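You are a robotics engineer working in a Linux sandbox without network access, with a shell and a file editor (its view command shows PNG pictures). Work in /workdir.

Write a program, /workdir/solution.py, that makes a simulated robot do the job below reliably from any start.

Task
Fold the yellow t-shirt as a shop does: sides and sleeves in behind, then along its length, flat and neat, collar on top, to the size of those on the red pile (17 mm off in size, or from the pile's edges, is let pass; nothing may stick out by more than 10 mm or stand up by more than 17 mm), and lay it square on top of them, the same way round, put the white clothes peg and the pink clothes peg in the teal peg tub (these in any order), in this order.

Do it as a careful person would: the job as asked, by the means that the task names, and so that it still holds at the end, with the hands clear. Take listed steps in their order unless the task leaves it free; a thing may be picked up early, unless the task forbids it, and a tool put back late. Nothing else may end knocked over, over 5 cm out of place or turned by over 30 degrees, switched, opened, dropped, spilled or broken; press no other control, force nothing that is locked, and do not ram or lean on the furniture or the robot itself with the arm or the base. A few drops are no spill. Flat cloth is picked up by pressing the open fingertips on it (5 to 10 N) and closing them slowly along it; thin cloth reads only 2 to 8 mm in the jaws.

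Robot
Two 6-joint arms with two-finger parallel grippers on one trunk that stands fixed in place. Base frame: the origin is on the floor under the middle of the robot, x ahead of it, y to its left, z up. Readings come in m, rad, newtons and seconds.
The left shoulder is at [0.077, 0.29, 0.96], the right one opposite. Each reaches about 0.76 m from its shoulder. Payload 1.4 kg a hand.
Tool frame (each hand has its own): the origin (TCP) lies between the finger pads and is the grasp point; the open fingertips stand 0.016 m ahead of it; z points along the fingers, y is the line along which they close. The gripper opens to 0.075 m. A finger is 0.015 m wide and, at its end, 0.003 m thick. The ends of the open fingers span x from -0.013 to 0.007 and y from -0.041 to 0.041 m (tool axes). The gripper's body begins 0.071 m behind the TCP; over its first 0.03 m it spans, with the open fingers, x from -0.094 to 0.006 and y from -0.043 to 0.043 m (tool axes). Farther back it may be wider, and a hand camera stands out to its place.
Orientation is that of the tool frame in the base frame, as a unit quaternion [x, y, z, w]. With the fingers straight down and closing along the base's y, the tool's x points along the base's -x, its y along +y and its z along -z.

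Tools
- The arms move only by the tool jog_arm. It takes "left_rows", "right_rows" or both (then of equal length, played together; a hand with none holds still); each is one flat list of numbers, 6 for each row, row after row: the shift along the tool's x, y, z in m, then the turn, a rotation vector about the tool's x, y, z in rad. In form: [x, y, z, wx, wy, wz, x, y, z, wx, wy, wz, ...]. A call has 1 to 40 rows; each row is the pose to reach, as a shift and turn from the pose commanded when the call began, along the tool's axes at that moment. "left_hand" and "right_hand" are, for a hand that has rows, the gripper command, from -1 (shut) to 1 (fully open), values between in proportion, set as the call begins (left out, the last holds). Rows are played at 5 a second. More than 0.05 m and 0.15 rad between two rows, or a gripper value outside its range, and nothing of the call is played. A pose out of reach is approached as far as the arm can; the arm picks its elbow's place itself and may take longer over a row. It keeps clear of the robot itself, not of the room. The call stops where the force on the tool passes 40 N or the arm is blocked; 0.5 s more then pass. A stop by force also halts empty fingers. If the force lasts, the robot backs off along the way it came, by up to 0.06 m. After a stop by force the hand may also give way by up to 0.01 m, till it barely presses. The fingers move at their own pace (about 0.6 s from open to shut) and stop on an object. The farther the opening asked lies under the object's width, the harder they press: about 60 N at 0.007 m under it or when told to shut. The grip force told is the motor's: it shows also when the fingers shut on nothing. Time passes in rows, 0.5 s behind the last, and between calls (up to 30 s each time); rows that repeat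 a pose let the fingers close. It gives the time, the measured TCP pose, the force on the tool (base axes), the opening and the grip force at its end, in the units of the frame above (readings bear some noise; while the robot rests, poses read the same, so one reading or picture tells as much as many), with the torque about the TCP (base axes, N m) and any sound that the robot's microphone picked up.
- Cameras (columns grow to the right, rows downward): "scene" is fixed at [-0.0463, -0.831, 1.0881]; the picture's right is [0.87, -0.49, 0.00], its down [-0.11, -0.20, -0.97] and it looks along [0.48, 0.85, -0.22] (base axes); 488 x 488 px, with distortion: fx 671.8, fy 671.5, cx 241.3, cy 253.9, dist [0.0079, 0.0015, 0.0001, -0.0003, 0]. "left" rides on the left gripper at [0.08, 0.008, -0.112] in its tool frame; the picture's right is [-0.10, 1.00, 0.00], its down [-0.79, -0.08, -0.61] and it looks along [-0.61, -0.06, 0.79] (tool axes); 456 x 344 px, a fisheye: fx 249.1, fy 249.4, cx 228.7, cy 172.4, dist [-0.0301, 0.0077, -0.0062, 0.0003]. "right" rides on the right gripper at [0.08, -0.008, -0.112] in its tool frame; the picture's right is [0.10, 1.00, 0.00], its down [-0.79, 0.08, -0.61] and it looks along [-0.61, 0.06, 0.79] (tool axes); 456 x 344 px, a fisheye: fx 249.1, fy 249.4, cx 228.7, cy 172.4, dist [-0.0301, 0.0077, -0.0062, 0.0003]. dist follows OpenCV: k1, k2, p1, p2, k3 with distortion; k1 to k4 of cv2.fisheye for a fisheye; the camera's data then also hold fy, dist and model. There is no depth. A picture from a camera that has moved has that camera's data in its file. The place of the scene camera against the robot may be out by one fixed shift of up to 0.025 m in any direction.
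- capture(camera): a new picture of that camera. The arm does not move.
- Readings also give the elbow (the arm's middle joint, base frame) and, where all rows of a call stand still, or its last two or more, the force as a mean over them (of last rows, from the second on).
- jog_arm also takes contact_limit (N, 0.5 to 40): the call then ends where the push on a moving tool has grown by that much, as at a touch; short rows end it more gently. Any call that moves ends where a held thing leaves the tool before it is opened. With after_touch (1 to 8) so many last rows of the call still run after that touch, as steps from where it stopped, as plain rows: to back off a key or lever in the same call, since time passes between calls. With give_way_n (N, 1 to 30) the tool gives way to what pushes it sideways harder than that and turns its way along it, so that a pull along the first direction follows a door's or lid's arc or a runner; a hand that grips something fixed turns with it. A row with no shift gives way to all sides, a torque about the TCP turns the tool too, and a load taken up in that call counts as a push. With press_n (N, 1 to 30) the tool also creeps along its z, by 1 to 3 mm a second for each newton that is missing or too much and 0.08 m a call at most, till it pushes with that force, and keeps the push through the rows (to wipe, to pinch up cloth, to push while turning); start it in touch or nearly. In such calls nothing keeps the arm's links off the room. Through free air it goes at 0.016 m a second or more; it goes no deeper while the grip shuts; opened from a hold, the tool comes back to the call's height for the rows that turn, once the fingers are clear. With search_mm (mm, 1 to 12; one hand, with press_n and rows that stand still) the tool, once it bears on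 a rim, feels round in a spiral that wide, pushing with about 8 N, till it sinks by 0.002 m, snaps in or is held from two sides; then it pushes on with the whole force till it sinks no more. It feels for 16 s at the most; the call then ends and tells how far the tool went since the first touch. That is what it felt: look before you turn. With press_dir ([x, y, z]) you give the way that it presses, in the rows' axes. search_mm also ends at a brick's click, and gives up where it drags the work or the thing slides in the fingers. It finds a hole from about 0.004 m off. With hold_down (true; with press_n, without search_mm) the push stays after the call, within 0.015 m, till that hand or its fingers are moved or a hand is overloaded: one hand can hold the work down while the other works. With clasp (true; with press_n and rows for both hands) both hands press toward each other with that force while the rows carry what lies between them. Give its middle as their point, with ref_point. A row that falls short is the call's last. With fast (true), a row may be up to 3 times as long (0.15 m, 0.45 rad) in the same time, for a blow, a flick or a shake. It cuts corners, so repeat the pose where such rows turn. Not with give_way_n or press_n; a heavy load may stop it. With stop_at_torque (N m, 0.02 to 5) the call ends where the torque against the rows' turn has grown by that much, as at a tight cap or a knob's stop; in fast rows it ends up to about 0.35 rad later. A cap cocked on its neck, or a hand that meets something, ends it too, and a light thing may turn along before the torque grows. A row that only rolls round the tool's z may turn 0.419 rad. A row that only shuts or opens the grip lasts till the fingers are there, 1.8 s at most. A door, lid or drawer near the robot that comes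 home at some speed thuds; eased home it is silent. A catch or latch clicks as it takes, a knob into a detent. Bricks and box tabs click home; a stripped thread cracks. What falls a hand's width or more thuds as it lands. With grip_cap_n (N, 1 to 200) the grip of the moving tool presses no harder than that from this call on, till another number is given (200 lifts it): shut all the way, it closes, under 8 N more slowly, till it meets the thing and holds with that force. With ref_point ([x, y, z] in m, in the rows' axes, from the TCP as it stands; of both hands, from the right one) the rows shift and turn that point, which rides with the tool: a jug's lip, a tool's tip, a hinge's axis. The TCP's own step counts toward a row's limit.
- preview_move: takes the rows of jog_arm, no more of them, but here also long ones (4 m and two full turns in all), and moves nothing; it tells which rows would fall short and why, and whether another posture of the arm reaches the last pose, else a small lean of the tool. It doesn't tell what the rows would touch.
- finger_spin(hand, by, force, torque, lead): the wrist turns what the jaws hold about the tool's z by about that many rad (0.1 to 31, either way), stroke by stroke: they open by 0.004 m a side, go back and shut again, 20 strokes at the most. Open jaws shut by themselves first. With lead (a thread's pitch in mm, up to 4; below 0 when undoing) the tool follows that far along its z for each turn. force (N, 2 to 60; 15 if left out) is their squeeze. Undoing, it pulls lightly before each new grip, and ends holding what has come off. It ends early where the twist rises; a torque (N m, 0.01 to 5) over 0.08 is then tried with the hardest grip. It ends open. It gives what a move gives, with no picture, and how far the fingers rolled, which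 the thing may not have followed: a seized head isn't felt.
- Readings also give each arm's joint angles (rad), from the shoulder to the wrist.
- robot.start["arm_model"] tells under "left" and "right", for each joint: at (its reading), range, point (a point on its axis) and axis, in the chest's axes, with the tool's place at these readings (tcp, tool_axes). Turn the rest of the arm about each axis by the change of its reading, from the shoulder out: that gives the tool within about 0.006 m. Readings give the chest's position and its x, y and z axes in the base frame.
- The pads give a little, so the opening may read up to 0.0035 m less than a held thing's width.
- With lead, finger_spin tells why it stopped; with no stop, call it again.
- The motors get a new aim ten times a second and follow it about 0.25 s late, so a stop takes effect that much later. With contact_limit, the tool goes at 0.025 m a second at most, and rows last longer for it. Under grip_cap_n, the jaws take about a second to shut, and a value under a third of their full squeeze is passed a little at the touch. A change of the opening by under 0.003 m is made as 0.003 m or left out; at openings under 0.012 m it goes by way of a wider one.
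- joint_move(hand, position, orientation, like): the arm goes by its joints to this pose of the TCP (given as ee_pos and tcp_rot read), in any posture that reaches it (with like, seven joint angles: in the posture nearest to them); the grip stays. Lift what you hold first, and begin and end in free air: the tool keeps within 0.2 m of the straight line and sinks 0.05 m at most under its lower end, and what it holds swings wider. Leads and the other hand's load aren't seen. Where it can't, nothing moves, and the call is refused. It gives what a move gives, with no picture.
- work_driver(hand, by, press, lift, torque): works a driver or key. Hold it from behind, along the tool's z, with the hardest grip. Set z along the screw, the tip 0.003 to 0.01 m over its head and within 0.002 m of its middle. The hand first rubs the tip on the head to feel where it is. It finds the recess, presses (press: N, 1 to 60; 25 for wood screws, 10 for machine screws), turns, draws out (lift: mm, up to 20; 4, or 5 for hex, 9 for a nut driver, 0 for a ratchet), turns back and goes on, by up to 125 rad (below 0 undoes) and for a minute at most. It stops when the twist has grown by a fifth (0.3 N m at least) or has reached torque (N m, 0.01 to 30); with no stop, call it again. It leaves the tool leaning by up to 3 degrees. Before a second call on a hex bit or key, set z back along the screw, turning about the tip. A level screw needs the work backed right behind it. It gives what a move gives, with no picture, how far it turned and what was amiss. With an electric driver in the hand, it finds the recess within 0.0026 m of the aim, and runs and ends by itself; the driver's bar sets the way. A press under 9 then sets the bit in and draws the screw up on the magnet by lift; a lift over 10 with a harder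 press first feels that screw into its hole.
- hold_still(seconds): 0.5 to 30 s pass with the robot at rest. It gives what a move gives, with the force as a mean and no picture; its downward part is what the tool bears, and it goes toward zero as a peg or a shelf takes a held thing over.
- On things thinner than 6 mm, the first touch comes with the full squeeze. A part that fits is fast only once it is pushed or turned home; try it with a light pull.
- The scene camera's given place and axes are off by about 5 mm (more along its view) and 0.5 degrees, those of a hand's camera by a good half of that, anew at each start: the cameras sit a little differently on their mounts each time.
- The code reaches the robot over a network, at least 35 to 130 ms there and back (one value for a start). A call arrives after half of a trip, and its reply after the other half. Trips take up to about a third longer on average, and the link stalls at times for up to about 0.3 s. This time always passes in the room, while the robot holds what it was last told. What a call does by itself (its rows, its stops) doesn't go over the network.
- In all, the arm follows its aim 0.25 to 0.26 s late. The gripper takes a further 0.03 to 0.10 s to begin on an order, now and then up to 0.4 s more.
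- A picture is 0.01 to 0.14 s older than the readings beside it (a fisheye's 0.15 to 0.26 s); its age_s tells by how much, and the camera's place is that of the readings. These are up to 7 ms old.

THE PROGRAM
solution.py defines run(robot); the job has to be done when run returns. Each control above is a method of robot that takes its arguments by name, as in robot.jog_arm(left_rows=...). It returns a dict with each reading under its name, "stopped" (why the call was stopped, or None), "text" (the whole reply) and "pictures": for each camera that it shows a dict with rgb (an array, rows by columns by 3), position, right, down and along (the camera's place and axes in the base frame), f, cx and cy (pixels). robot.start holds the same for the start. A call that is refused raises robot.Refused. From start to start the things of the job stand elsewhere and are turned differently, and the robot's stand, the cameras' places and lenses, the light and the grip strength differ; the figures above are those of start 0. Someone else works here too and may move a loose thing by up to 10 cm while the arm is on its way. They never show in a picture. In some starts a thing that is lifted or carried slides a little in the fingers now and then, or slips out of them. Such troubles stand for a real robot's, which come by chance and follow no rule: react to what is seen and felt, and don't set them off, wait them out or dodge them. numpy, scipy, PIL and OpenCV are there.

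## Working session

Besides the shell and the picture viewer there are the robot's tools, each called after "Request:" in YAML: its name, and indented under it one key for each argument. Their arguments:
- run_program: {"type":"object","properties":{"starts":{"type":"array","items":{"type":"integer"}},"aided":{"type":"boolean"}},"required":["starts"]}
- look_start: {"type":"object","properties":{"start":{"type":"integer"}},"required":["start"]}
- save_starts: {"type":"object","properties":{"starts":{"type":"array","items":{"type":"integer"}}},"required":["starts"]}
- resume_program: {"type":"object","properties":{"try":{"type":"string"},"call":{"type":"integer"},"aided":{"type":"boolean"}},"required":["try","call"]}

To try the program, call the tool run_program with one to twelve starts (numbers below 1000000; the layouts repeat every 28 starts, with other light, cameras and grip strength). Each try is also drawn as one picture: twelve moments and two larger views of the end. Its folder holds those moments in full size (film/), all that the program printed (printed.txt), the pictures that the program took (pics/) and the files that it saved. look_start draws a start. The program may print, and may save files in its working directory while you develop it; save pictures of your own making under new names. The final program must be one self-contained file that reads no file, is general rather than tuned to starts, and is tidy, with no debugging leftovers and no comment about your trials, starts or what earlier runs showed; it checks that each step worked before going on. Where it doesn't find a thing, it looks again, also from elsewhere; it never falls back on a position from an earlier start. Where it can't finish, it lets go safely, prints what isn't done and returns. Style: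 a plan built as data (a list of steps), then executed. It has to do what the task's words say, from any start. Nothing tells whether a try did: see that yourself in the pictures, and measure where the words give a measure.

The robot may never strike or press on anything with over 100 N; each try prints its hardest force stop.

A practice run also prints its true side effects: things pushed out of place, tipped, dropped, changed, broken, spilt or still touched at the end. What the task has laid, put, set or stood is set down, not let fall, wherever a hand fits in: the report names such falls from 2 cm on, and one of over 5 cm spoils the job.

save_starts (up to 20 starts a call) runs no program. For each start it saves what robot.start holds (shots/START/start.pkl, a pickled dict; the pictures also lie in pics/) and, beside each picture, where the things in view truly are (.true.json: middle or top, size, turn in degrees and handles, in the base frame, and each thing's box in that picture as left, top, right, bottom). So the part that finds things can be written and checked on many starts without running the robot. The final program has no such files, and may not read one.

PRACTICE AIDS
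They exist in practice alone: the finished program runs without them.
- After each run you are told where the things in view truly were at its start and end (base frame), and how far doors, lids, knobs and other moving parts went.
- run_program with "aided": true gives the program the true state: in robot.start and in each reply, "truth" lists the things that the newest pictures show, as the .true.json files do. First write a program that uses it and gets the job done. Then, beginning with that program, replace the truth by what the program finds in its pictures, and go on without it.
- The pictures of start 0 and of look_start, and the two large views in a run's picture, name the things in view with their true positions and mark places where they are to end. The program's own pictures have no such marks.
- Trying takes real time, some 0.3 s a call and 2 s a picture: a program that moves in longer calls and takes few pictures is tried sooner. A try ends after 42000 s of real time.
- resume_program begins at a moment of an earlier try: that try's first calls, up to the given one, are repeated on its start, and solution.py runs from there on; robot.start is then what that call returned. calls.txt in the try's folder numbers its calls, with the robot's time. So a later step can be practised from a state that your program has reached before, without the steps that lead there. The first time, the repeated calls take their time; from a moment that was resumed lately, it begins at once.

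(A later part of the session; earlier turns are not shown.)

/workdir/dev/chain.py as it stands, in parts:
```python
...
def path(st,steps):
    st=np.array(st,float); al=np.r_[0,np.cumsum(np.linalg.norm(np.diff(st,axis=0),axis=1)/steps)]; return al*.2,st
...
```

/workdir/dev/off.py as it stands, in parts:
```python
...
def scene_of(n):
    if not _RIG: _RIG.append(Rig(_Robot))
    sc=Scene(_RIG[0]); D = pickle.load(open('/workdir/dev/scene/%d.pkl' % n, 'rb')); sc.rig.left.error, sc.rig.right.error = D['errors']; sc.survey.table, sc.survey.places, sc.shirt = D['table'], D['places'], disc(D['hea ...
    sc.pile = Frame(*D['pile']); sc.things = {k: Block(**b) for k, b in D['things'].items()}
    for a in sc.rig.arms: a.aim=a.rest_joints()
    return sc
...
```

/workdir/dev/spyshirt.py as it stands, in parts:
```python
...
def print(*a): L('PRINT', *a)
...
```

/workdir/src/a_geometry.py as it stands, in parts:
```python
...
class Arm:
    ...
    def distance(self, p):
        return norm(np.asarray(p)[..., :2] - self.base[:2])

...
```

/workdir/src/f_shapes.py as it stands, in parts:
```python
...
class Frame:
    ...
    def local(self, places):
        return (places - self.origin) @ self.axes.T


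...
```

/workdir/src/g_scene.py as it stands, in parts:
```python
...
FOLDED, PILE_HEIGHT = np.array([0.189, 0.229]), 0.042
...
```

```bash
cd /workdir && cat src/b_camera.py && sed -n 1,400p src/a_geometry.py | sed -n 60,228p
```

```text
# ---------------------------------------------------------------- pictures

HAND_OUTLINE_SHUT = np.array([(230, 122), (268, 175), (302, 228), (308, 248), (356, 244), (370, 300), (325, 344),
                              (140, 344), (118, 295), (126, 240), (160, 236), (195, 170)])
HAND_OUTLINE_OPEN = np.array([(165, 130), (184, 145), (186, 258), (228, 258), (232, 234), (285, 230), (281, 130),
                              (298, 120), (330, 160), (375, 200), (408, 245), (365, 305), (325, 344), (150, 344),
                              (105, 295), (68, 245)])


def camera_axes(picture):
    u, _, v = np.linalg.svd(np.array([picture["right"], picture["down"], picture["along"]], float).T)
    return u @ v


def clear_pixels(side, shut):
    """The part of a hand camera's picture that its own gripper does not cover."""
    mask = np.zeros((344, 456), np.uint8)
    cv2.circle(mask, (228, 172), 250, 1, -1)
    cv2.rectangle(mask, (0, 0), (455, 343), 0, 5)
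    cv2.fillPoly(mask, [HAND_OUTLINE_SHUT if shut else HAND_OUTLINE_OPEN], 0)
    return (mask if side == "left" else mask[:, ::-1]) > 0


class Lens:
    """A fisheye lens."""

    def __init__(self, picture):
        self.focal = np.array([picture["f"], picture["fy"]], float)
        self.centre = np.array([picture["cx"], picture["cy"]], float)
        self.k = np.array(picture["dist"], float)

    def stretch(self, angle):
        t, k = angle * angle, self.k
        return 1 + t * (k[0] + t * (k[1] + t * (k[2] + t * k[3])))

    def pixels(self, local):
        r = np.hypot(local[..., 0], local[..., 1]) + 1e-12
        angle = np.minimum(np.arctan2(r, local[..., 2]), 1.4)
        return local[..., :2] * (angle * self.stretch(angle) / r)[..., None] * self.focal + self.centre

    def rays(self, pixels):
        xy = (np.asarray(pixels, float) - self.centre) / self.focal
        angle = r = norm(xy) + 1e-12
        for _ in range(5):
            angle = r / self.stretch(angle)
        return np.concatenate([xy * (np.sin(angle) / r)[..., None], np.cos(angle)[..., None]], -1)


class Colours:
    """Masks of the things' colours in a white-balanced image."""

    def __init__(self, image):
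        self.smooth = cv2.GaussianBlur(image, (0, 0), 0.7) + 4
        red = np.log(self.smooth[..., 0] / self.smooth[..., 1])
        blue = np.log(self.smooth[..., 2] / self.smooth[..., 1])
        light = self.smooth.mean(2)
        self.table = (blue - red > 0.3) & (blue > 0.12) & (red < -0.08) & (red > -0.42) & (light > 30)
        level = np.median(light[self.table]) if self.table.any() else 110
        self.shirt = (blue < -0.4) & (red > 0.02) & (red < 0.12 - 0.26 * blue)
        self.print = (blue < -0.3) & (red > 0.17 - 0.26 * blue)
        self.things = {"white peg": (light > 1.3 * level) & (abs(red) < 0.13) & (abs(blue) < 0.15),
                       "pink peg": (red > 0.12) & (blue > 0.08),
                       "tub": red < -0.55,
                       "pile": (red > 0.27) & (blue > -0.04)}
        self.in_tub = {"white peg": (light > level) & (abs(red) < 0.16) & (abs(blue + 0.04) < 0.15), "pink peg": red > 0.2}


class View:
    """A hand camera's picture, placed by the arm's present calibration."""

    def __init__(self, arm, rgb):
        self.arm, self.rgb, self.lens = arm, rgb, arm.lens
        self.q, self.way, self.shut = arm.read.copy(), arm.way.copy(), arm.width < 0.03
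        self.nudge = np.zeros(6)
        self.place()

    def place(self):
        position, axes = self.arm.camera_at(self.q, self.way)
        self.position, self.axes = position + self.nudge[:3], rot_of(self.nudge[3:]) @ axes

    def clear(self):
        return clear_pixels(self.arm.side, self.shut)

    def image(self):
        """The picture, white-balanced on the grey body of the gripper."""
        grey = self.rgb[305:, 180:280].reshape(-1, 3).mean(0) + 4
        return (self.rgb * np.clip(grey[1] / grey, 0.87, 1.15)).astype(np.float32)

    def pixels(self, points):
        return self.lens.pixels((points - self.position) @ self.axes)

    def ground(self, pixels, height=0.0):
        rays = self.lens.rays(pixels) @ self.axes.T
        reach = (TABLE + height - self.position[2]) / np.minimum(rays[..., 2], -1e-3)
        return self.position[:2] + rays[..., :2] * reach[..., None]


class Grid:
    """A square raster on the table, seen from above: x runs up its rows and y to the left."""

    def __init__(self, centre, half, cell):
        self.centre, self.cell, self.size = np.asarray(centre, float)[:2], cell, 2 * int(half / cell) + 1

    def places(self, pixels):
        return self.centre - (np.asarray(pixels, float)[..., ::-1] - self.size // 2) * self.cell

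    def pixels(self, places):
        return ((self.centre - np.asarray(places)[..., :2]) / self.cell + self.size // 2)[..., ::-1]

    def all_places(self):
        return self.places(np.stack(np.meshgrid(np.arange(self.size), np.arange(self.size)), -1))

    def sample(self, raster, places):
        at = np.clip(np.round(self.pixels(places)).astype(int), 0, self.size - 1)
        return raster[at[..., 1], at[..., 0]]


def rectify(view, grid, height):
    """A view laid out on the grid, and how good it is at each place."""
    points = on_plane(grid.all_places(), height)
    at = view.pixels(points).astype(np.float32)
    inside = np.minimum(cv2.distanceTransform(view.clear().astype(np.uint8), cv2.DIST_L2, 3) / 10, 1)
    offset = view.position - points
    quality = cv2.remap(inside, at, None, cv2.INTER_LINEAR) * offset[..., 2]**2 / norm(offset)**3
    return cv2.remap(view.image(), at, None, cv2.INTER_CUBIC).clip(0), quality


def top_view(views, grid, height):
    """The views merged on the grid with their exposures matched, and where any of them sees."""
    merged, weights = np.zeros((grid.size, grid.size, 3)), np.zeros((grid.size, grid.size))
    for view in views:
        image, quality = rectify(view, grid, height)
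        shared = (quality > 0.3) & (weights > 0.3**10)
        if shared.sum() > 200:
            image *= np.median(merged[shared].sum(1) / (image[shared].sum(1) + 1))
        weights += quality**10
        merged += (image - merged) * (quality**10 / (weights + 1e-40))[..., None]
    return merged.astype(np.float32), weights > 1e-20


    return v / (norm(v)[..., None] + 1e-12)


def heading(angle):
    return np.array([np.cos(angle), np.sin(angle)])


def angle_of(v):
    return np.arctan2(v[1], v[0])


def left_of(v):
    return np.array([-v[1], v[0]])


def wrap(angle, period=2 * np.pi):
    return (angle + period / 2) % period - period / 2


def above(xy, height):
    return np.array([xy[0], xy[1], TABLE + height])


def disc(centre, radius):
    """Places spread evenly over a disc."""
    index = np.arange(80) + 0.5
    return centre + (heading(2.4 * index) * radius * np.sqrt(index / 80)).T


def on_plane(xy, height):
    xy = np.asarray(xy, float)
    return np.concatenate([xy, np.full(xy.shape[:-1] + (1,), TABLE + height)], -1)


# ---------------------------------------------------------------- kinematics
# Poses are those of the point between the fingertips.

BASES = {"left": np.array([0.06, 0.3, 0.96]), "right": np.array([0.06, -0.3, 0.96])}
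SHOULDER, UPPER_ARM, FOREARM, FOREARM_BEND, WRIST = 0.02, 0.264, 0.2522, -0.2401, 0.074
TIP_AHEAD = 0.016
TIP = np.array([0.044, 0.0, 0.1663 + TIP_AHEAD])
JOINT_LOW = np.array([-2.4, -1.0, 0.45, -1.49, -1.45, -2.0])
JOINT_HIGH = np.array([2.4, 2.0, 2.95, 1.49, 1.45, 2.0])
JOINT_LAG = np.array([0.004, 0.011, 0.010, 0.008, 0.008, 0.007])
JOINT_STIFFNESS = np.array([80.0, 80.0, 80.0, 10.0, 10.0, 10.0])
LINK_MASSES = np.array([1.2, 0.9, 0.45, 0.35, 0.7])
JAW_OPEN = 0.075


def skeleton(base, q):
    """Points on the six joint axes, the axes, and the tool's orientation."""
    swing = rot_z(q[0])
    pitch = q[1] + q[2] + q[3]
    points = [base, base + SHOULDER * swing[:, 0]]
    for length, a in ((UPPER_ARM, q[1]), (FOREARM, q[1] + q[2] + FOREARM_BEND), (WRIST, pitch), (0, 0)):
        points.append(points[-1] + length * (np.sin(a) * swing[:, 0] + np.cos(a) * UP))
    wrist = swing @ rot_y(pitch)
    tool = wrist @ rot_x(q[4]) @ rot_z(q[5])
    return np.array(points), np.array([UP, *[swing[:, 1]] * 3, wrist[:, 0], tool[:, 2]]), tool


def forward(base, q):
    points, _, tool = skeleton(base, q)
    return points[5] + tool @ TIP, tool


def inverse(base, p, tool):
    """Joint angles for a pose; the elbow is straight where it is out of reach."""
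    wrist = p - tool @ TIP - base
    swing = np.arctan2(wrist[1], wrist[0])
    m = rot_z(-swing) @ tool
    pitch = np.arctan2(m[0, 2], m[2, 2]) % (2 * np.pi)
    x = np.hypot(wrist[0], wrist[1]) - SHOULDER - WRIST * np.sin(pitch)
    z = wrist[2] - WRIST * np.cos(pitch)
    elbow = np.arccos(np.clip((x * x + z * z - UPPER_ARM**2 - FOREARM**2) / (2 * UPPER_ARM * FOREARM), -1, 1))
    lift = np.arctan2(x, z) - np.arctan2(FOREARM * np.sin(elbow), UPPER_ARM + FOREARM * np.cos(elbow))
    elbow -= FOREARM_BEND
    return np.array([swing, lift, elbow, pitch - lift - elbow,
                     np.arcsin(np.clip(-m[1, 2], -1, 1)), np.arctan2(m[1, 0], m[1, 1])])


def gravity_load(points, axes, tool):
    centres = np.array([(points[1] + points[2]) / 2, (points[2] + points[3]) / 2, points[4] + 0.03 * axes[4],
                        points[4], points[4] + 0.08 * tool[:, 2]])
    load = np.zeros(6)
    for j in range(1, 5):
        lever = LINK_MASSES[j - 1:] @ (centres[j - 1:] - points[j])
        load[j] = 9.81 * (lever[0] * axes[j][1] - lever[1] * axes[j][0])
    return load


def tool_frame(facing, lean=0.0, roll=0.0):
    """Fingers down, leaning by `lean` toward the direction `facing`; unrolled, they close across it."""
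    return rot_z(facing) @ rot_y(np.pi - lean) @ rot_z(roll)


class Arm:
    """One arm: its calibration, and where it has been told to go."""

    # joint offsets, camera shift, camera turn, sag, backlash, base shift
    ERROR_SPREAD = np.r_[[0.02] * 3, [0.05] * 3, [0.004] * 3, [0.006] * 3, [0.002] * 4, [0.002] * 6, [0.004] * 3]

    def __init__(self, side, start):
        self.side = side
        self.sign = 1 if side == "left" else -1
        self.base = BASES[side]
        self.error = np.zeros(len(self.ERROR_SPREAD))
        self.way = np.zeros(6)
        self.jaw = JAW_OPEN
        self.in_step = self.holding = False
        self.partner = None
        self.update(start)
        self.aim = self.read.copy()
        self.command = self.read.copy()
        picture = start["pictures"][side]
        p, tool = forward(self.base, self.read)
        self.lens = Lens(picture)
        self.mount = tool.T @ (np.array(picture["position"]) - p), tool.T @ camera_axes(picture)

    def update(self, reply):
        j = reply[self.side + "_joint angles"]
        s = -self.sign
        self.read = np.array([s * j[0], j[1], j[3], j[4], s * (j[5] - np.pi / 2), s * j[6]])
        self.width = reply[self.side + "_grip_width"]

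    def joint_error(self, q):
        sag = np.r_[0, self.error[12:16], 0]
        return self.error[:6] + sag * gravity_load(*skeleton(self.base, q))

    def pose_at(self, q, way=0.0):
        """The true pose that goes with the readings q."""
        return forward(self.base + self.error[22:25], q + self.joint_error(q) + self.error[16:22] * way)

    def pose(self):
        return self.pose_at(self.read, self.way)

    def aimed_pose(self):
        return self.pose_at(self.aim)

    def joints_for(self, p, tool):
        q = inverse(self.base + self.error[22:25], p, tool)
        return q - self.joint_error(q)

    def camera_at(self, q, way=0.0):
        p, tool = self.pose_at(q, way)
        return p + tool @ (self.mount[0] + self.error[6:9]), tool @ rot_of(self.error[9:12]) @ self.mount[1]

    def bearing(self, p):
        return angle_of((np.asarray(p)[..., :2] - self.base[:2]).T)

    def distance(self, p):
        return norm(np.asarray(p)[..., :2] - self.base[:2])

    def spare_reach(self, places, height):
        """Roughly how much farther the fingertips could go."""
        return 0.77 - np.hypot(self.distance(places) - SHOULDER, (TABLE + height - self.base[2]) * 1.1)

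    def spare_pinch(self, places, closing, twist):
        """The same with both fingertips on the table, closing within `twist` of a direction."""
        askew = abs(wrap(closing - self.bearing(places) - np.pi / 2, np.pi))
        return 0.52 + 0.13 * np.cos(np.maximum(askew - twist, 0)) - self.distance(places)

    def within_reach(self, place, height):
        return place + unit(self.base[:2] - place) * max(0.015 - self.spare_reach(place, height), 0)

    def rest_joints(self):
        return np.array([0.65 * self.sign, -0.3, 1.5, 1.4, 0.0, 0.0])
```

```bash
cd /workdir && cat dev/ed.py dev/build.sh dev/off.py dev/held.py dev/mock2.py && cat dev/spyon.py | head -80
```

```text
def sub(p,*pairs):
    import glob
    p=glob.glob('/workdir/'+p+'*')[0]; s=open(p).read()
    for a,b in zip(pairs[::2],pairs[1::2]):
        if isinstance(a,tuple): i=s.index(a[0]); j=s.index(a[1],i) if a[1] else len(s); s=s[:i]+b+s[j:]
        else:
            assert a in s,(p,a); s=s.replace(a,b)
    open(p,'w').write(s)
#!/bin/bash
# usage: build.sh extra files ; smoke-tests up to the first robot call
cd /workdir; cat src/[a-y]_*.py dev/hooks.py "$@" > solution.py; mkdir -p /tmp/sm_start0; cd /tmp/sm_start0
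python3 - <<'P'
import runpy,pickle
class R:
    start=pickle.load(open('/workdir/shots/0/start.pkl','rb')); Refused=KeyError
    def __getattr__(s,n): print('smoke ok',n); raise SystemExit
runpy.run_path('/workdir/solution.py')['run'](R())
print(open('log.txt').read()[-900:])
P
# offline access to the sources and to saved looks
import glob,pickle,os,sys
exec(''.join(open(f).read() for f in sorted(glob.glob('/workdir/src/[a-y]_*.py'))))
def save(name, img): cv2.imwrite('/workdir/pics/'+name + '.png', np.clip(img[..., ::-1], 0, 255).astype(np.uint8))
_S=pickle.load(open('/workdir/shots/0/start.pkl','rb'))
ARMS={s:Arm(s,_S) for s in ('left','right')}
def views_of(look):
    out=[]
    for t in look['views']:
        v=View(ARMS[t[0]],t[1] if t[1].ndim==3 else cv2.imdecode(t[1],1)[...,::-1]); v.position,v.axes,v.shut=t[2:5]; out.append(v)
    return out
def looks(run): return pickle.load(open(glob.glob('/workdir/runs/'+run.rstrip('/')+'/looks.pkl')[0],'rb'))
def survey_of(n):
    D=pickle.load(open('/workdir/dev/sv/%d.pkl'%n,'rb'))
    for s,e in zip(('left','right'),D['errors']): ARMS[s]=Arm(s,D['start']); ARMS[s].error=e
    return D
def tile(ims,cols):
    ims=list(ims)
    while len(ims)%cols: ims.append(0*ims[0])
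    return np.vstack([np.hstack(ims[i:i+cols]) for i in range(0,len(ims),cols)])
class _Robot: start=_S
_RIG=[]
def scene_of(n):
    if not _RIG: _RIG.append(Rig(_Robot))
    sc=Scene(_RIG[0]); D = pickle.load(open('/workdir/dev/scene/%d.pkl' % n, 'rb')); sc.rig.left.error, sc.rig.right.error = D['errors']; sc.survey.table, sc.survey.places, sc.shirt = D['table'], D['places'], disc(D['heap'], .17)
    sc.pile = Frame(*D['pile']); sc.things = {k: Block(**b) for k, b in D['things'].items()}
    for a in sc.rig.arms: a.aim=a.rest_joints()
    return sc
def draw_scene(sc,g):
    P=g.all_places(); im=np.zeros(P.shape[:2]+(3,),np.uint8); im[sc.survey.margin(P)>0]=(60,80,110)
    for k,b in list(sc.things.items())+[('t',TRUNK[0])]: im[b.gap(P)<0]={'pile':(190,50,50),'tub':(0,150,130)}.get(k,(130,130,130))
    for a in sc.rig.arms: cv2.circle(im,tuple(g.pixels(a.base).astype(int)),int(.65/g.cell),(0,160,0))
    return im
def sight_at(look,h=None):
    g=Grid(look['c'],.4,.0015); im,seen=top_view(views_of(look),g,look['h'] if h is None else h); c=Colours(im); s=Sight(Outline(ndimage.binary_opening(c.shirt&seen,iterations=2),g),c,seen); s.im=im; s.g=g; return s
# held.py size cols RUN_startS/first-last ...: looks in the pile's frame, with the rim fit
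exec(open('/workdir/dev/off.py').read())
ims=[]; N=int(sys.argv[1])
class O: pass
def hauls():
    for a in sys.argv[3:]:
        for r in sorted(glob.glob('/workdir/runs/'+a)):
            try: LK=looks(os.path.basename(r))
            except Exception: continue
            for i,k in enumerate(LK):
                if i and 'haul' in k and 'haul' not in LK[i-1]: first=k
                if i and 'haul' in LK[i-1]: yield int(r.split('start')[-1]),i+1,first,LK[i-1]['haul'],k
for st,i,first,h,k in hauls():
    if norm(h['places'][-1])>.2: continue
    sc=scene_of(st); P=Frame(*h['pile']); eyes=Eyes(None,sc); fo=O(); fo.packet=Packet(eyes.sight(views_of(first),first['c'],.015).outline,first['haul']['turn']+P.turn)
    g=Grid(P.origin,.3,.001); V=views_of(k); im=top_view(V[:1] if 'haul' in k else V,g,.056)[0].clip(0,255).astype(np.uint8)
    u=np.linspace(-.18,.18,N); Q=np.stack(np.meshgrid(u-.02,.02-u),-1); m=np.float32(g.pixels(P(Q))); im=cv2.remap(im,m[...,0],m[...,1],1)
    px=lambda p:((np.array(p)*[1,-1]+[.2,.2])/.36*N).astype(np.int32); cv2.polylines(im,[px(SQUARE*FOLDED)],True,(255,255,255))
    rig=O(); rig.look_at=lambda *a:V[:1]; arm=O(); arm.partner=0; hold=np.array([.07,-.066]); t=P.turn+.15; e=Frame(Frame(P(h['places'][-1]),t)(-hold),t)
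    f=Stacker(rig,sc,None,eyes,fo).watch(arm,hold,e); cv2.polylines(im,[px(P.local(f(fo.packet.frame.local(fo.packet.outline.points))))],True,(0,255,255) if f is not e else (255,0,255)); cv2.circle(im,tuple(px(h['places'][-1])),3,(0,255,0),-1)
    cv2.putText(im,'%s/%d %s %.2f'%(st,i,(P.local(f.origin)*1000).round().astype(int),wrap(f.turn-P.turn)),(3,14),0,.45,(255,255,255)); ims.append(im)
save('tmp',tile(ims,int(sys.argv[2])))
# plans of the climb: python3 dev/mock2.py scenes...
exec(open('/workdir/dev/mock.py').read().split("if __name__")[0])
IMS=[]
for n in map(int,sys.argv[1:]):
    sc=scene_of(n); rig=sc.rig; hands=Hands(rig,sc); f=Frame(*pickle.load(open('/workdir/dev/scene/p%d.pk'%n,'rb')))
    for p in PEGS: sc.things.pop(p,None)
    G=Grid((.5,.1),.5,.0032); IM=draw_scene(sc,G); cv2.putText(IM,str(n),(5,20),0,.7,(255,255,255),2); IMS.append(IM)
    H=[]; t=time.time()
    def opts():
        hs=sorted([Haul(sc,a,f,FOLDED*SQUARE[1]+WEDGE_INSET,ALONG+k) for k in (.15,-.1,-.35) for a in rig.arms],key=lambda h:h.cost-4*h.entry+3*h.arm.sign)
        for h in hs: H.append(h); LOG.append('%.2f/%.0f'%(h.entry-ALONG,h.cost)); yield h.ways()
    c=hands.plan(opts(),WEDGE); h=H[-1]; print(n,fr(f),' '.join(LOG),'%.1fs'%(time.time()-t),end=' '); LOG.clear()
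    if c:
        hands.take(c); a=c.arms[0]; hold=np.array([.08,-.058]); p=a.aimed_pose()[0][:2]; f2=Frame(Frame(p,f.turn+.15)(-hold),f.turn+.15)
        h=Haul(sc,a,f2,hold,wrap(angle_of(a.aimed_pose()[1][:,2])-f2.turn)); t=time.time(); c=Course(h.ways(),sc.blocks())
        z=np.array([forward(a.base,q+a.joint_error(q))[1][:,2] for q in c.tracks[a]])
        print('| fault %.1f step %.2f'%(c.fault,abs(np.diff(c.tracks[a],axis=0,prepend=a.aim[None])).max()),'yaw off %.2f'%abs(wrap(angle_of(z.T)-c.ways[0].closing)).max(),'dip %.2f'%-z[:,2].min(),'twist %.2f'%(h.pointings-h.turns-h.entry)[8],'len %.2f'%h.length,'end',(sc.pile.local(h.expected.origin)*1000).round(),'%.2f'%wrap(h.expected.turn-sc.pile.turn),end='')
    print()
    for i in (0,6,12,17,24): draw(Frame(h.places[i],h.turns[i])(RECT-h.hold),(255,255,0))
    cv2.polylines(IM,[G.pixels(h.places).round().astype(np.int32)],False,(0,255,255))
save('tmp',tile(IMS,5))
SPY = None
# why(course): which constraint is worst
def why(c):
    q=np.hstack([t+np.array([a.joint_error(x) for x in t]) for a,t in c.tracks.items()]); m=abs(c.strains(q)[0])
    names=[]
    for a in c.arms: names+=[a.side[0]+':'+n for n in ['px','py','pz']+['gap%d'%i for i in range(1,10)]+['floor']+['j%d'%i for i in range(6)]+['level','lean','elbow']]
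    names+=['arm%d'%i for i in range(16)]
    o=np.argsort(-m.max(0))[:3]
    return ' '.join('%s@%d=%.0f'%(names[k],m[:,k].argmax(),m[:,k].max()) for k in o)
def L(*a): SPY.log(*a)
def watch(cls, name, tell):
    old = getattr(cls, name)
    def new(self, *a, **k):
        r = old(self, *a, **k); tell(self, r, *a, **k); return r
    setattr(cls, name, new)
def pack(V): return [(v.arm.side, cv2.imencode('.jpg', v.rgb[..., ::-1], [1, 97, cv2.IMWRITE_JPEG_SAMPLING_FACTOR, cv2.IMWRITE_JPEG_SAMPLING_FACTOR_444])[1], v.position, v.axes, v.shut, v.q, v.way) for v in V]
def mm(arms): return [round(a.width * 1000, 1) for a in arms]
watch(Course, '__init__', lambda s, r, *a: (s.grasp or not s.sound) and L('  course', ''.join(a.side[0] for a in s.arms), s.length, round(s.cost), round(s.fault, 1), why(s) * bool(s.fault > 3)))
watch(Hands, 'take', lambda s, r, c, *a: L('  pinch', r, mm(c.arms), [((a.pose()[0] - w.places[HOLD_ROW]) * 1000).round().tolist() for a, w in zip(c.arms, c.ways)]))
watch(Hands, 'follow', lambda s, r, c, *a: L('  follow', r, mm(c.arms), [((a.pose()[0] - w.places[-1]) * 1000).round().tolist() for a, w in zip(c.arms, c.ways)]))
_lg = Hands.let_go
def let_go(s, arms, *o): L('  open from', mm(arms)); _lg(s, arms, *o)
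Hands.let_go = let_go
watch(Rig, 'recover', lambda s, r, a: L('  RECOVER', a.side))
watch(Scene, 'locate', lambda s, r, n: L('  at', n, r.centre, round(r.turn, 2)))
def keep_scene(sc):
    sv = sc.survey; pickle.dump(dict(errors=[a.error for a in sc.rig.arms], table=sv.table, places=sv.places, heap=sc.shirt.mean(0), pile=(sc.pile.origin, sc.pile.turn), things={k: vars(b) for k, b in sc.things.items()}), open('/workdir/dev/scene/%d.pkl' % START, 'wb'))
def load_scene(sc, n):
    D = pickle.load(open('/workdir/dev/scene/%d.pkl' % n, 'rb')); sc.rig.left.error, sc.rig.right.error = D['errors']; sc.survey.table, sc.survey.places, sc.shirt = D['table'], D['places'], disc(D['heap'], .17)
    sc.pile = Frame(*D['pile']); sc.things = {k: Block(**b) for k, b in D['things'].items()}
```

```bash
cd /workdir && grep -n -A28 "STEP put the pink" runs/048_start159/log.txt | cut -c1-170 | head -40; cat > /tmp/p.py <<'E'
exec(open('/workdir/dev/off.py').read())
seen={}
for f in sorted(glob.glob('/workdir/dev/scene/[0-9]*.pkl')):
    n=int(os.path.basename(f)[:-4]); seen[n%28]=max(n,seen.get(n%28,0))
for l,n in sorted(seen.items()):
    sc=scene_of(n); P=sc.pile; out=[]
    for a in sc.rig.arms:
        p=P(np.clip(P.local(a.base[:2]),-FOLDED/2+.035,FOLDED/2-.035)); out.append(round(float(a.distance(p)),2))
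    print(l,n,P.origin.round(2),round(P.turn%6.283,2),out,'tub',sc.things['tub'].centre.round(2),round(float(min(a.distance(sc.things['tub'].centre) for a in sc.rig.arms)),2))
E
python3 /tmp/p.py; cat dev/mock.py | head -60
```

```text
190:[1843|507|c357] STEP put the pink peg in the tub
191-[1845|508|c359]   at tub [0.395, -0.313] 1.44
192-[1854|518|c370]   at pink peg [0.686, -0.342] -0.04
193-[1855|520|c371]   course r 33 201 5.3 r:gap5@11=5 r:elbow@11=4 r:pz@11=3
194-[1855|520|c371]   course r 33 201 5.3 r:gap5@11=5 r:elbow@11=4 r:pz@11=3
195-[1856|520|c371]   course l 33 159477 92.3 l:py@11=92 l:px@11=88 l:lean@11=48
196-[1856|520|c371]   course l 33 158945 92.3 l:py@11=92 l:px@11=88 l:lean@11=48
197-[1856|520|c371]   course r 32 201 5.3 r:gap5@11=5 r:elbow@11=4 r:pz@11=3
198-[1856|520|c371]   course r 32 201 5.3 r:gap5@11=5 r:elbow@11=4 r:pz@11=3
199-[1856|520|c371]   course l 32 158711 92.3 l:py@11=92 l:px@11=88 l:lean@11=48
200-[1857|520|c371]   course l 32 158137 92.3 l:py@11=92 l:px@11=88 l:lean@11=48
201-[1857|520|c371]   course r 31 201 5.3 r:gap5@11=5 r:elbow@11=4 r:pz@11=3
202-[1857|520|c371]   course r 31 201 5.3 r:gap5@11=5 r:elbow@11=4 r:pz@11=3
203-[1857|520|c371]   course l 31 159355 92.3 l:py@11=92 l:px@11=88 l:lean@11=48
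204-[1857|520|c371]   course l 31 158850 92.3 l:py@11=92 l:px@11=88 l:lean@11=48
205-[1857|520|c371]   course r 30 201 5.3 r:gap5@11=5 r:elbow@11=4 r:pz@11=3
206-[1858|520|c371]   course r 30 201 5.3 r:gap5@11=5 r:elbow@11=4 r:pz@11=3
207-[1858|520|c371]   course l 30 160299 92.3 l:py@11=92 l:px@11=87 l:lean@11=48
208-[1858|520|c371]   course l 30 159785 92.3 l:py@11=92 l:px@11=87 l:lean@11=48
209-[1858|520|c371] PRINT put the pink peg in the tub: the pink peg is out of reach
210-[1858|520|c371] PRINT Not done: put the pink peg in the tub
0 140 [ 0.59 -0.13] 4.81 [0.58, 0.47] tub [ 0.38 -0.24] 0.33
1 141 [ 0.61 -0.1 ] 4.43 [0.59, 0.49] tub [ 0.34 -0.22] 0.29
2 142 [0.7  0.22] 5.47 [0.54, 0.74] tub [ 0.56 -0.01] 0.58
3 143 [ 0.6  -0.28] 4.88 [0.7, 0.46] tub [ 0.39 -0.34] 0.33
4 144 [ 0.6  -0.13] 4.69 [0.6, 0.48] tub [ 0.35 -0.21] 0.31
5 117 [0.7  0.31] 5.65 [0.55, 0.8] tub [0.61 0.09] 0.59
6 146 [ 0.68 -0.27] 4.51 [0.75, 0.53] tub [ 0.43 -0.35] 0.37
7 147 [ 0.58 -0.14] 4.41 [0.58, 0.44] tub [ 0.35 -0.3 ] 0.29
8 148 [ 0.57 -0.14] 4.72 [0.57, 0.44] tub [ 0.34 -0.22] 0.29
9 149 [ 0.62 -0.16] 4.79 [0.62, 0.49] tub [ 0.42 -0.33] 0.36
10 150 [ 0.52 -0.22] 4.97 [0.61, 0.39] tub [ 0.28 -0.31] 0.22
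11 151 [0.66 0.06] 5.75 [0.58, 0.6] tub [ 0.6  -0.26] 0.54
12 68 [ 0.61 -0.07] 4.56 [0.57, 0.5] tub [ 0.35 -0.21] 0.31
13 153 [ 0.72 -0.03] 5.71 [0.67, 0.61] tub [ 0.65 -0.26] 0.6
14 154 [0.63 0.05] 6.04 [0.55, 0.57] tub [ 0.63 -0.25] 0.57
15 127 [0.6  0.29] 5.11 [0.45, 0.71] tub [0.58 0.01] 0.6
16 156 [0.73 0.05] 5.47 [0.63, 0.66] tub [ 0.62 -0.17] 0.57
17 157 [0.67 0.05] 5.91 [0.6, 0.6] tub [ 0.61 -0.25] 0.55
18 130 [0.64 0.35] 5.72 [0.48, 0.78] tub [0.58 0.09] 0.56
19 159 [ 0.61 -0.22] 5.12 [0.67, 0.47] tub [ 0.4  -0.31] 0.34
20 160 [ 0.57 -0.12] 5.21 [0.58, 0.46] tub [ 0.32 -0.3 ] 0.26
21 161 [ 0.55 -0.13] 5.22 [0.57, 0.43] tub [ 0.34 -0.31] 0.28
22 162 [ 0.6  -0.11] 4.69 [0.58, 0.48] tub [ 0.38 -0.15] 0.36
23 163 [ 0.61 -0.2 ] 4.88 [0.65, 0.48] tub [ 0.46 -0.4 ] 0.42
24 164 [ 0.66 -0.19] 4.53 [0.67, 0.52] tub [ 0.44 -0.29] 0.38
25 165 [ 0.58 -0.08] 4.8 [0.55, 0.47] tub [ 0.38 -0.21] 0.33
26 166 [ 0.63 -0.3 ] 4.9 [0.74, 0.49] tub [ 0.42 -0.32] 0.36
27 167 [ 0.56 -0.31] 5.25 [0.72, 0.4] tub [ 0.33 -0.4 ] 0.29
# dry run of the planning with ideal cloth: python3 dev/mock.py layouts...
exec(open('/workdir/dev/off.py').read())
import time
exec(open('/workdir/dev/why.py').read())
def play(s,tracks,jaws=None,push=0.,settle=0):
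    for a,t in tracks.items(): a.aim=a.read=a.command=np.array(t[-1]); a.in_step=True; a.width=.007
    return True
Rig.grip=lambda s,j,*a: [setattr(x,'width',0) for x in j]
Rig.play=play; Rig.allows=lambda s,t: True
LOG=[]
_c=Course.__init__
def ci(s,*a):
    _c(s,*a)
    if s.grasp: LOG.append(''.join(a.side[0] for a in s.arms)+('%.0f'%s.fault if s.sound else '!(%s)'%why(s))); Course.last=s
Course.__init__=ci
HALF=[(0,0),(.159,0),(.159,.258),*CUFF,(.21,.343),(.173,.373),SHOULDER_END]+HALF_COLLAR
FULL=np.array(HALF+mirrored(HALF)); RECT=np.array([(-.094,-.115),(.094,-.115),(.094,.095),(.05,.115),(-.05,.115),(-.094,.095)])
def sight_of(P,up=None):
    g=Grid(P.mean(0),.4,.0015); m=cv2.fillPoly(np.zeros((g.size,g.size),np.uint8),[g.pixels(P).round().astype(np.int32)],1)
    s=Sight.__new__(Sight); s.outline=Outline(m,g); s.print=np.zeros((0,2)) if up is None else np.tile(up,(1000,1)); return s
def report(n):
    print(n,' '.join(LOG[:2]+LOG[2:][-1:]),end=' | '); LOG.clear()
def fr(f): return '(%.2f %.2f %.0f)'%(*f.origin,np.degrees(wrap(f.turn)))
def draw(P,col): cv2.polylines(IM,[G.pixels(P).round().astype(np.int32)],True,col)
def to_packet(n):
    global sc,rig,l,r,hands,eyes,sp,fo,IM,G
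    sc=scene_of(n); rig=sc.rig; l,r=rig.arms; hands=Hands(rig,sc); eyes=Eyes(rig,sc); sp=Spreader(rig,sc,hands,eyes); fo=Folder(rig,sc,hands,eyes,sp)
    for p in PEGS: sc.things.pop(p,None)
    G=Grid((.45,.2),.62,.0035); IM=draw_scene(sc,G); cv2.putText(IM,str(n),(5,20),0,.7,(255,255,255),2)
    sp.hang({l:Grip(sc.shirt.mean(0),0,1)},one_hand_lay('left')); report('R'+fr(sp.laid)); f=sp.laid
    sp.hang({r:Grip(f(-.02,0),f.turn,.7),l:Grip(f(-.47,0),f.turn,.7)},diagonal_lay(.47)); report('C'+fr(sp.laid)); f=sp.laid
    sp.hang({r:Grip(f(-.28,.09),f.turn+.8,.8),l:Grip(f(-.28,.38),f.turn-.8,.8)},hem_lay(.29)); report('M'+fr(sp.laid)); m=sp.laid
    sp.hang({r:Grip(m(-.37,.12),m.turn-.3,.4),l:Grip(m(-.02,.14),m.turn-2.3,.8)},side_lay((.125,.388),(.149,.01),.15,BEFORE_FOLDING)); report('N')
    sp.hang({r:Grip(f(-.28,.23),f.turn+.5,.4),l:Grip(f(0,.47),f.turn,.8)},side_lay((.125,.388),(.149,.01),.15,BEFORE_FOLDING)); report('D'+fr(sp.laid)); f=sp.laid
    f0=f; draw(f0(FULL),(0,255,255))
    shapes=iter([lambda:f0(FULL)]+[lambda:sp.laid(FULL.clip(-1,[.093,1]))]*4+[lambda:sp.laid(FULL.clip([-.09,-1],[.093,1]))]*2)
    eyes.look=lambda *a: sight_of(next(shapes)())
    def measure(e,h): fo.sight=sight_of(e(RECT)); fo.packet=Packet(fo.sight.outline,e.turn); draw(e(RECT),(255,255,255))
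    fo.measure=measure
    fo.fold_first_side(); draw(sp.laid(FULL.clip(-1,[.093,1])),(255,255,0)); report('F'+fr(sp.laid)); fo.fold_second_side(); fo.fold_second_sleeve(); report('G'); fo.fold_length(); report('H'+fr(fo.packet.frame))
    pickle.dump((fo.packet.frame.origin,fo.packet.frame.turn),open('/workdir/dev/scene/p%d.pk'%n,'wb'))
if __name__=='__main__':
  IMS=[]
  for n in map(int,sys.argv[1:]):
    t=time.time(); print('\n',n,end=': ')
    try: to_packet(n)
    except Trouble as e: report('TROUBLE '+str(e))
    print('%.0fs'%(time.time()-t),end=''); IMS.append(IM)
  save('tmp',tile(IMS,4))
```

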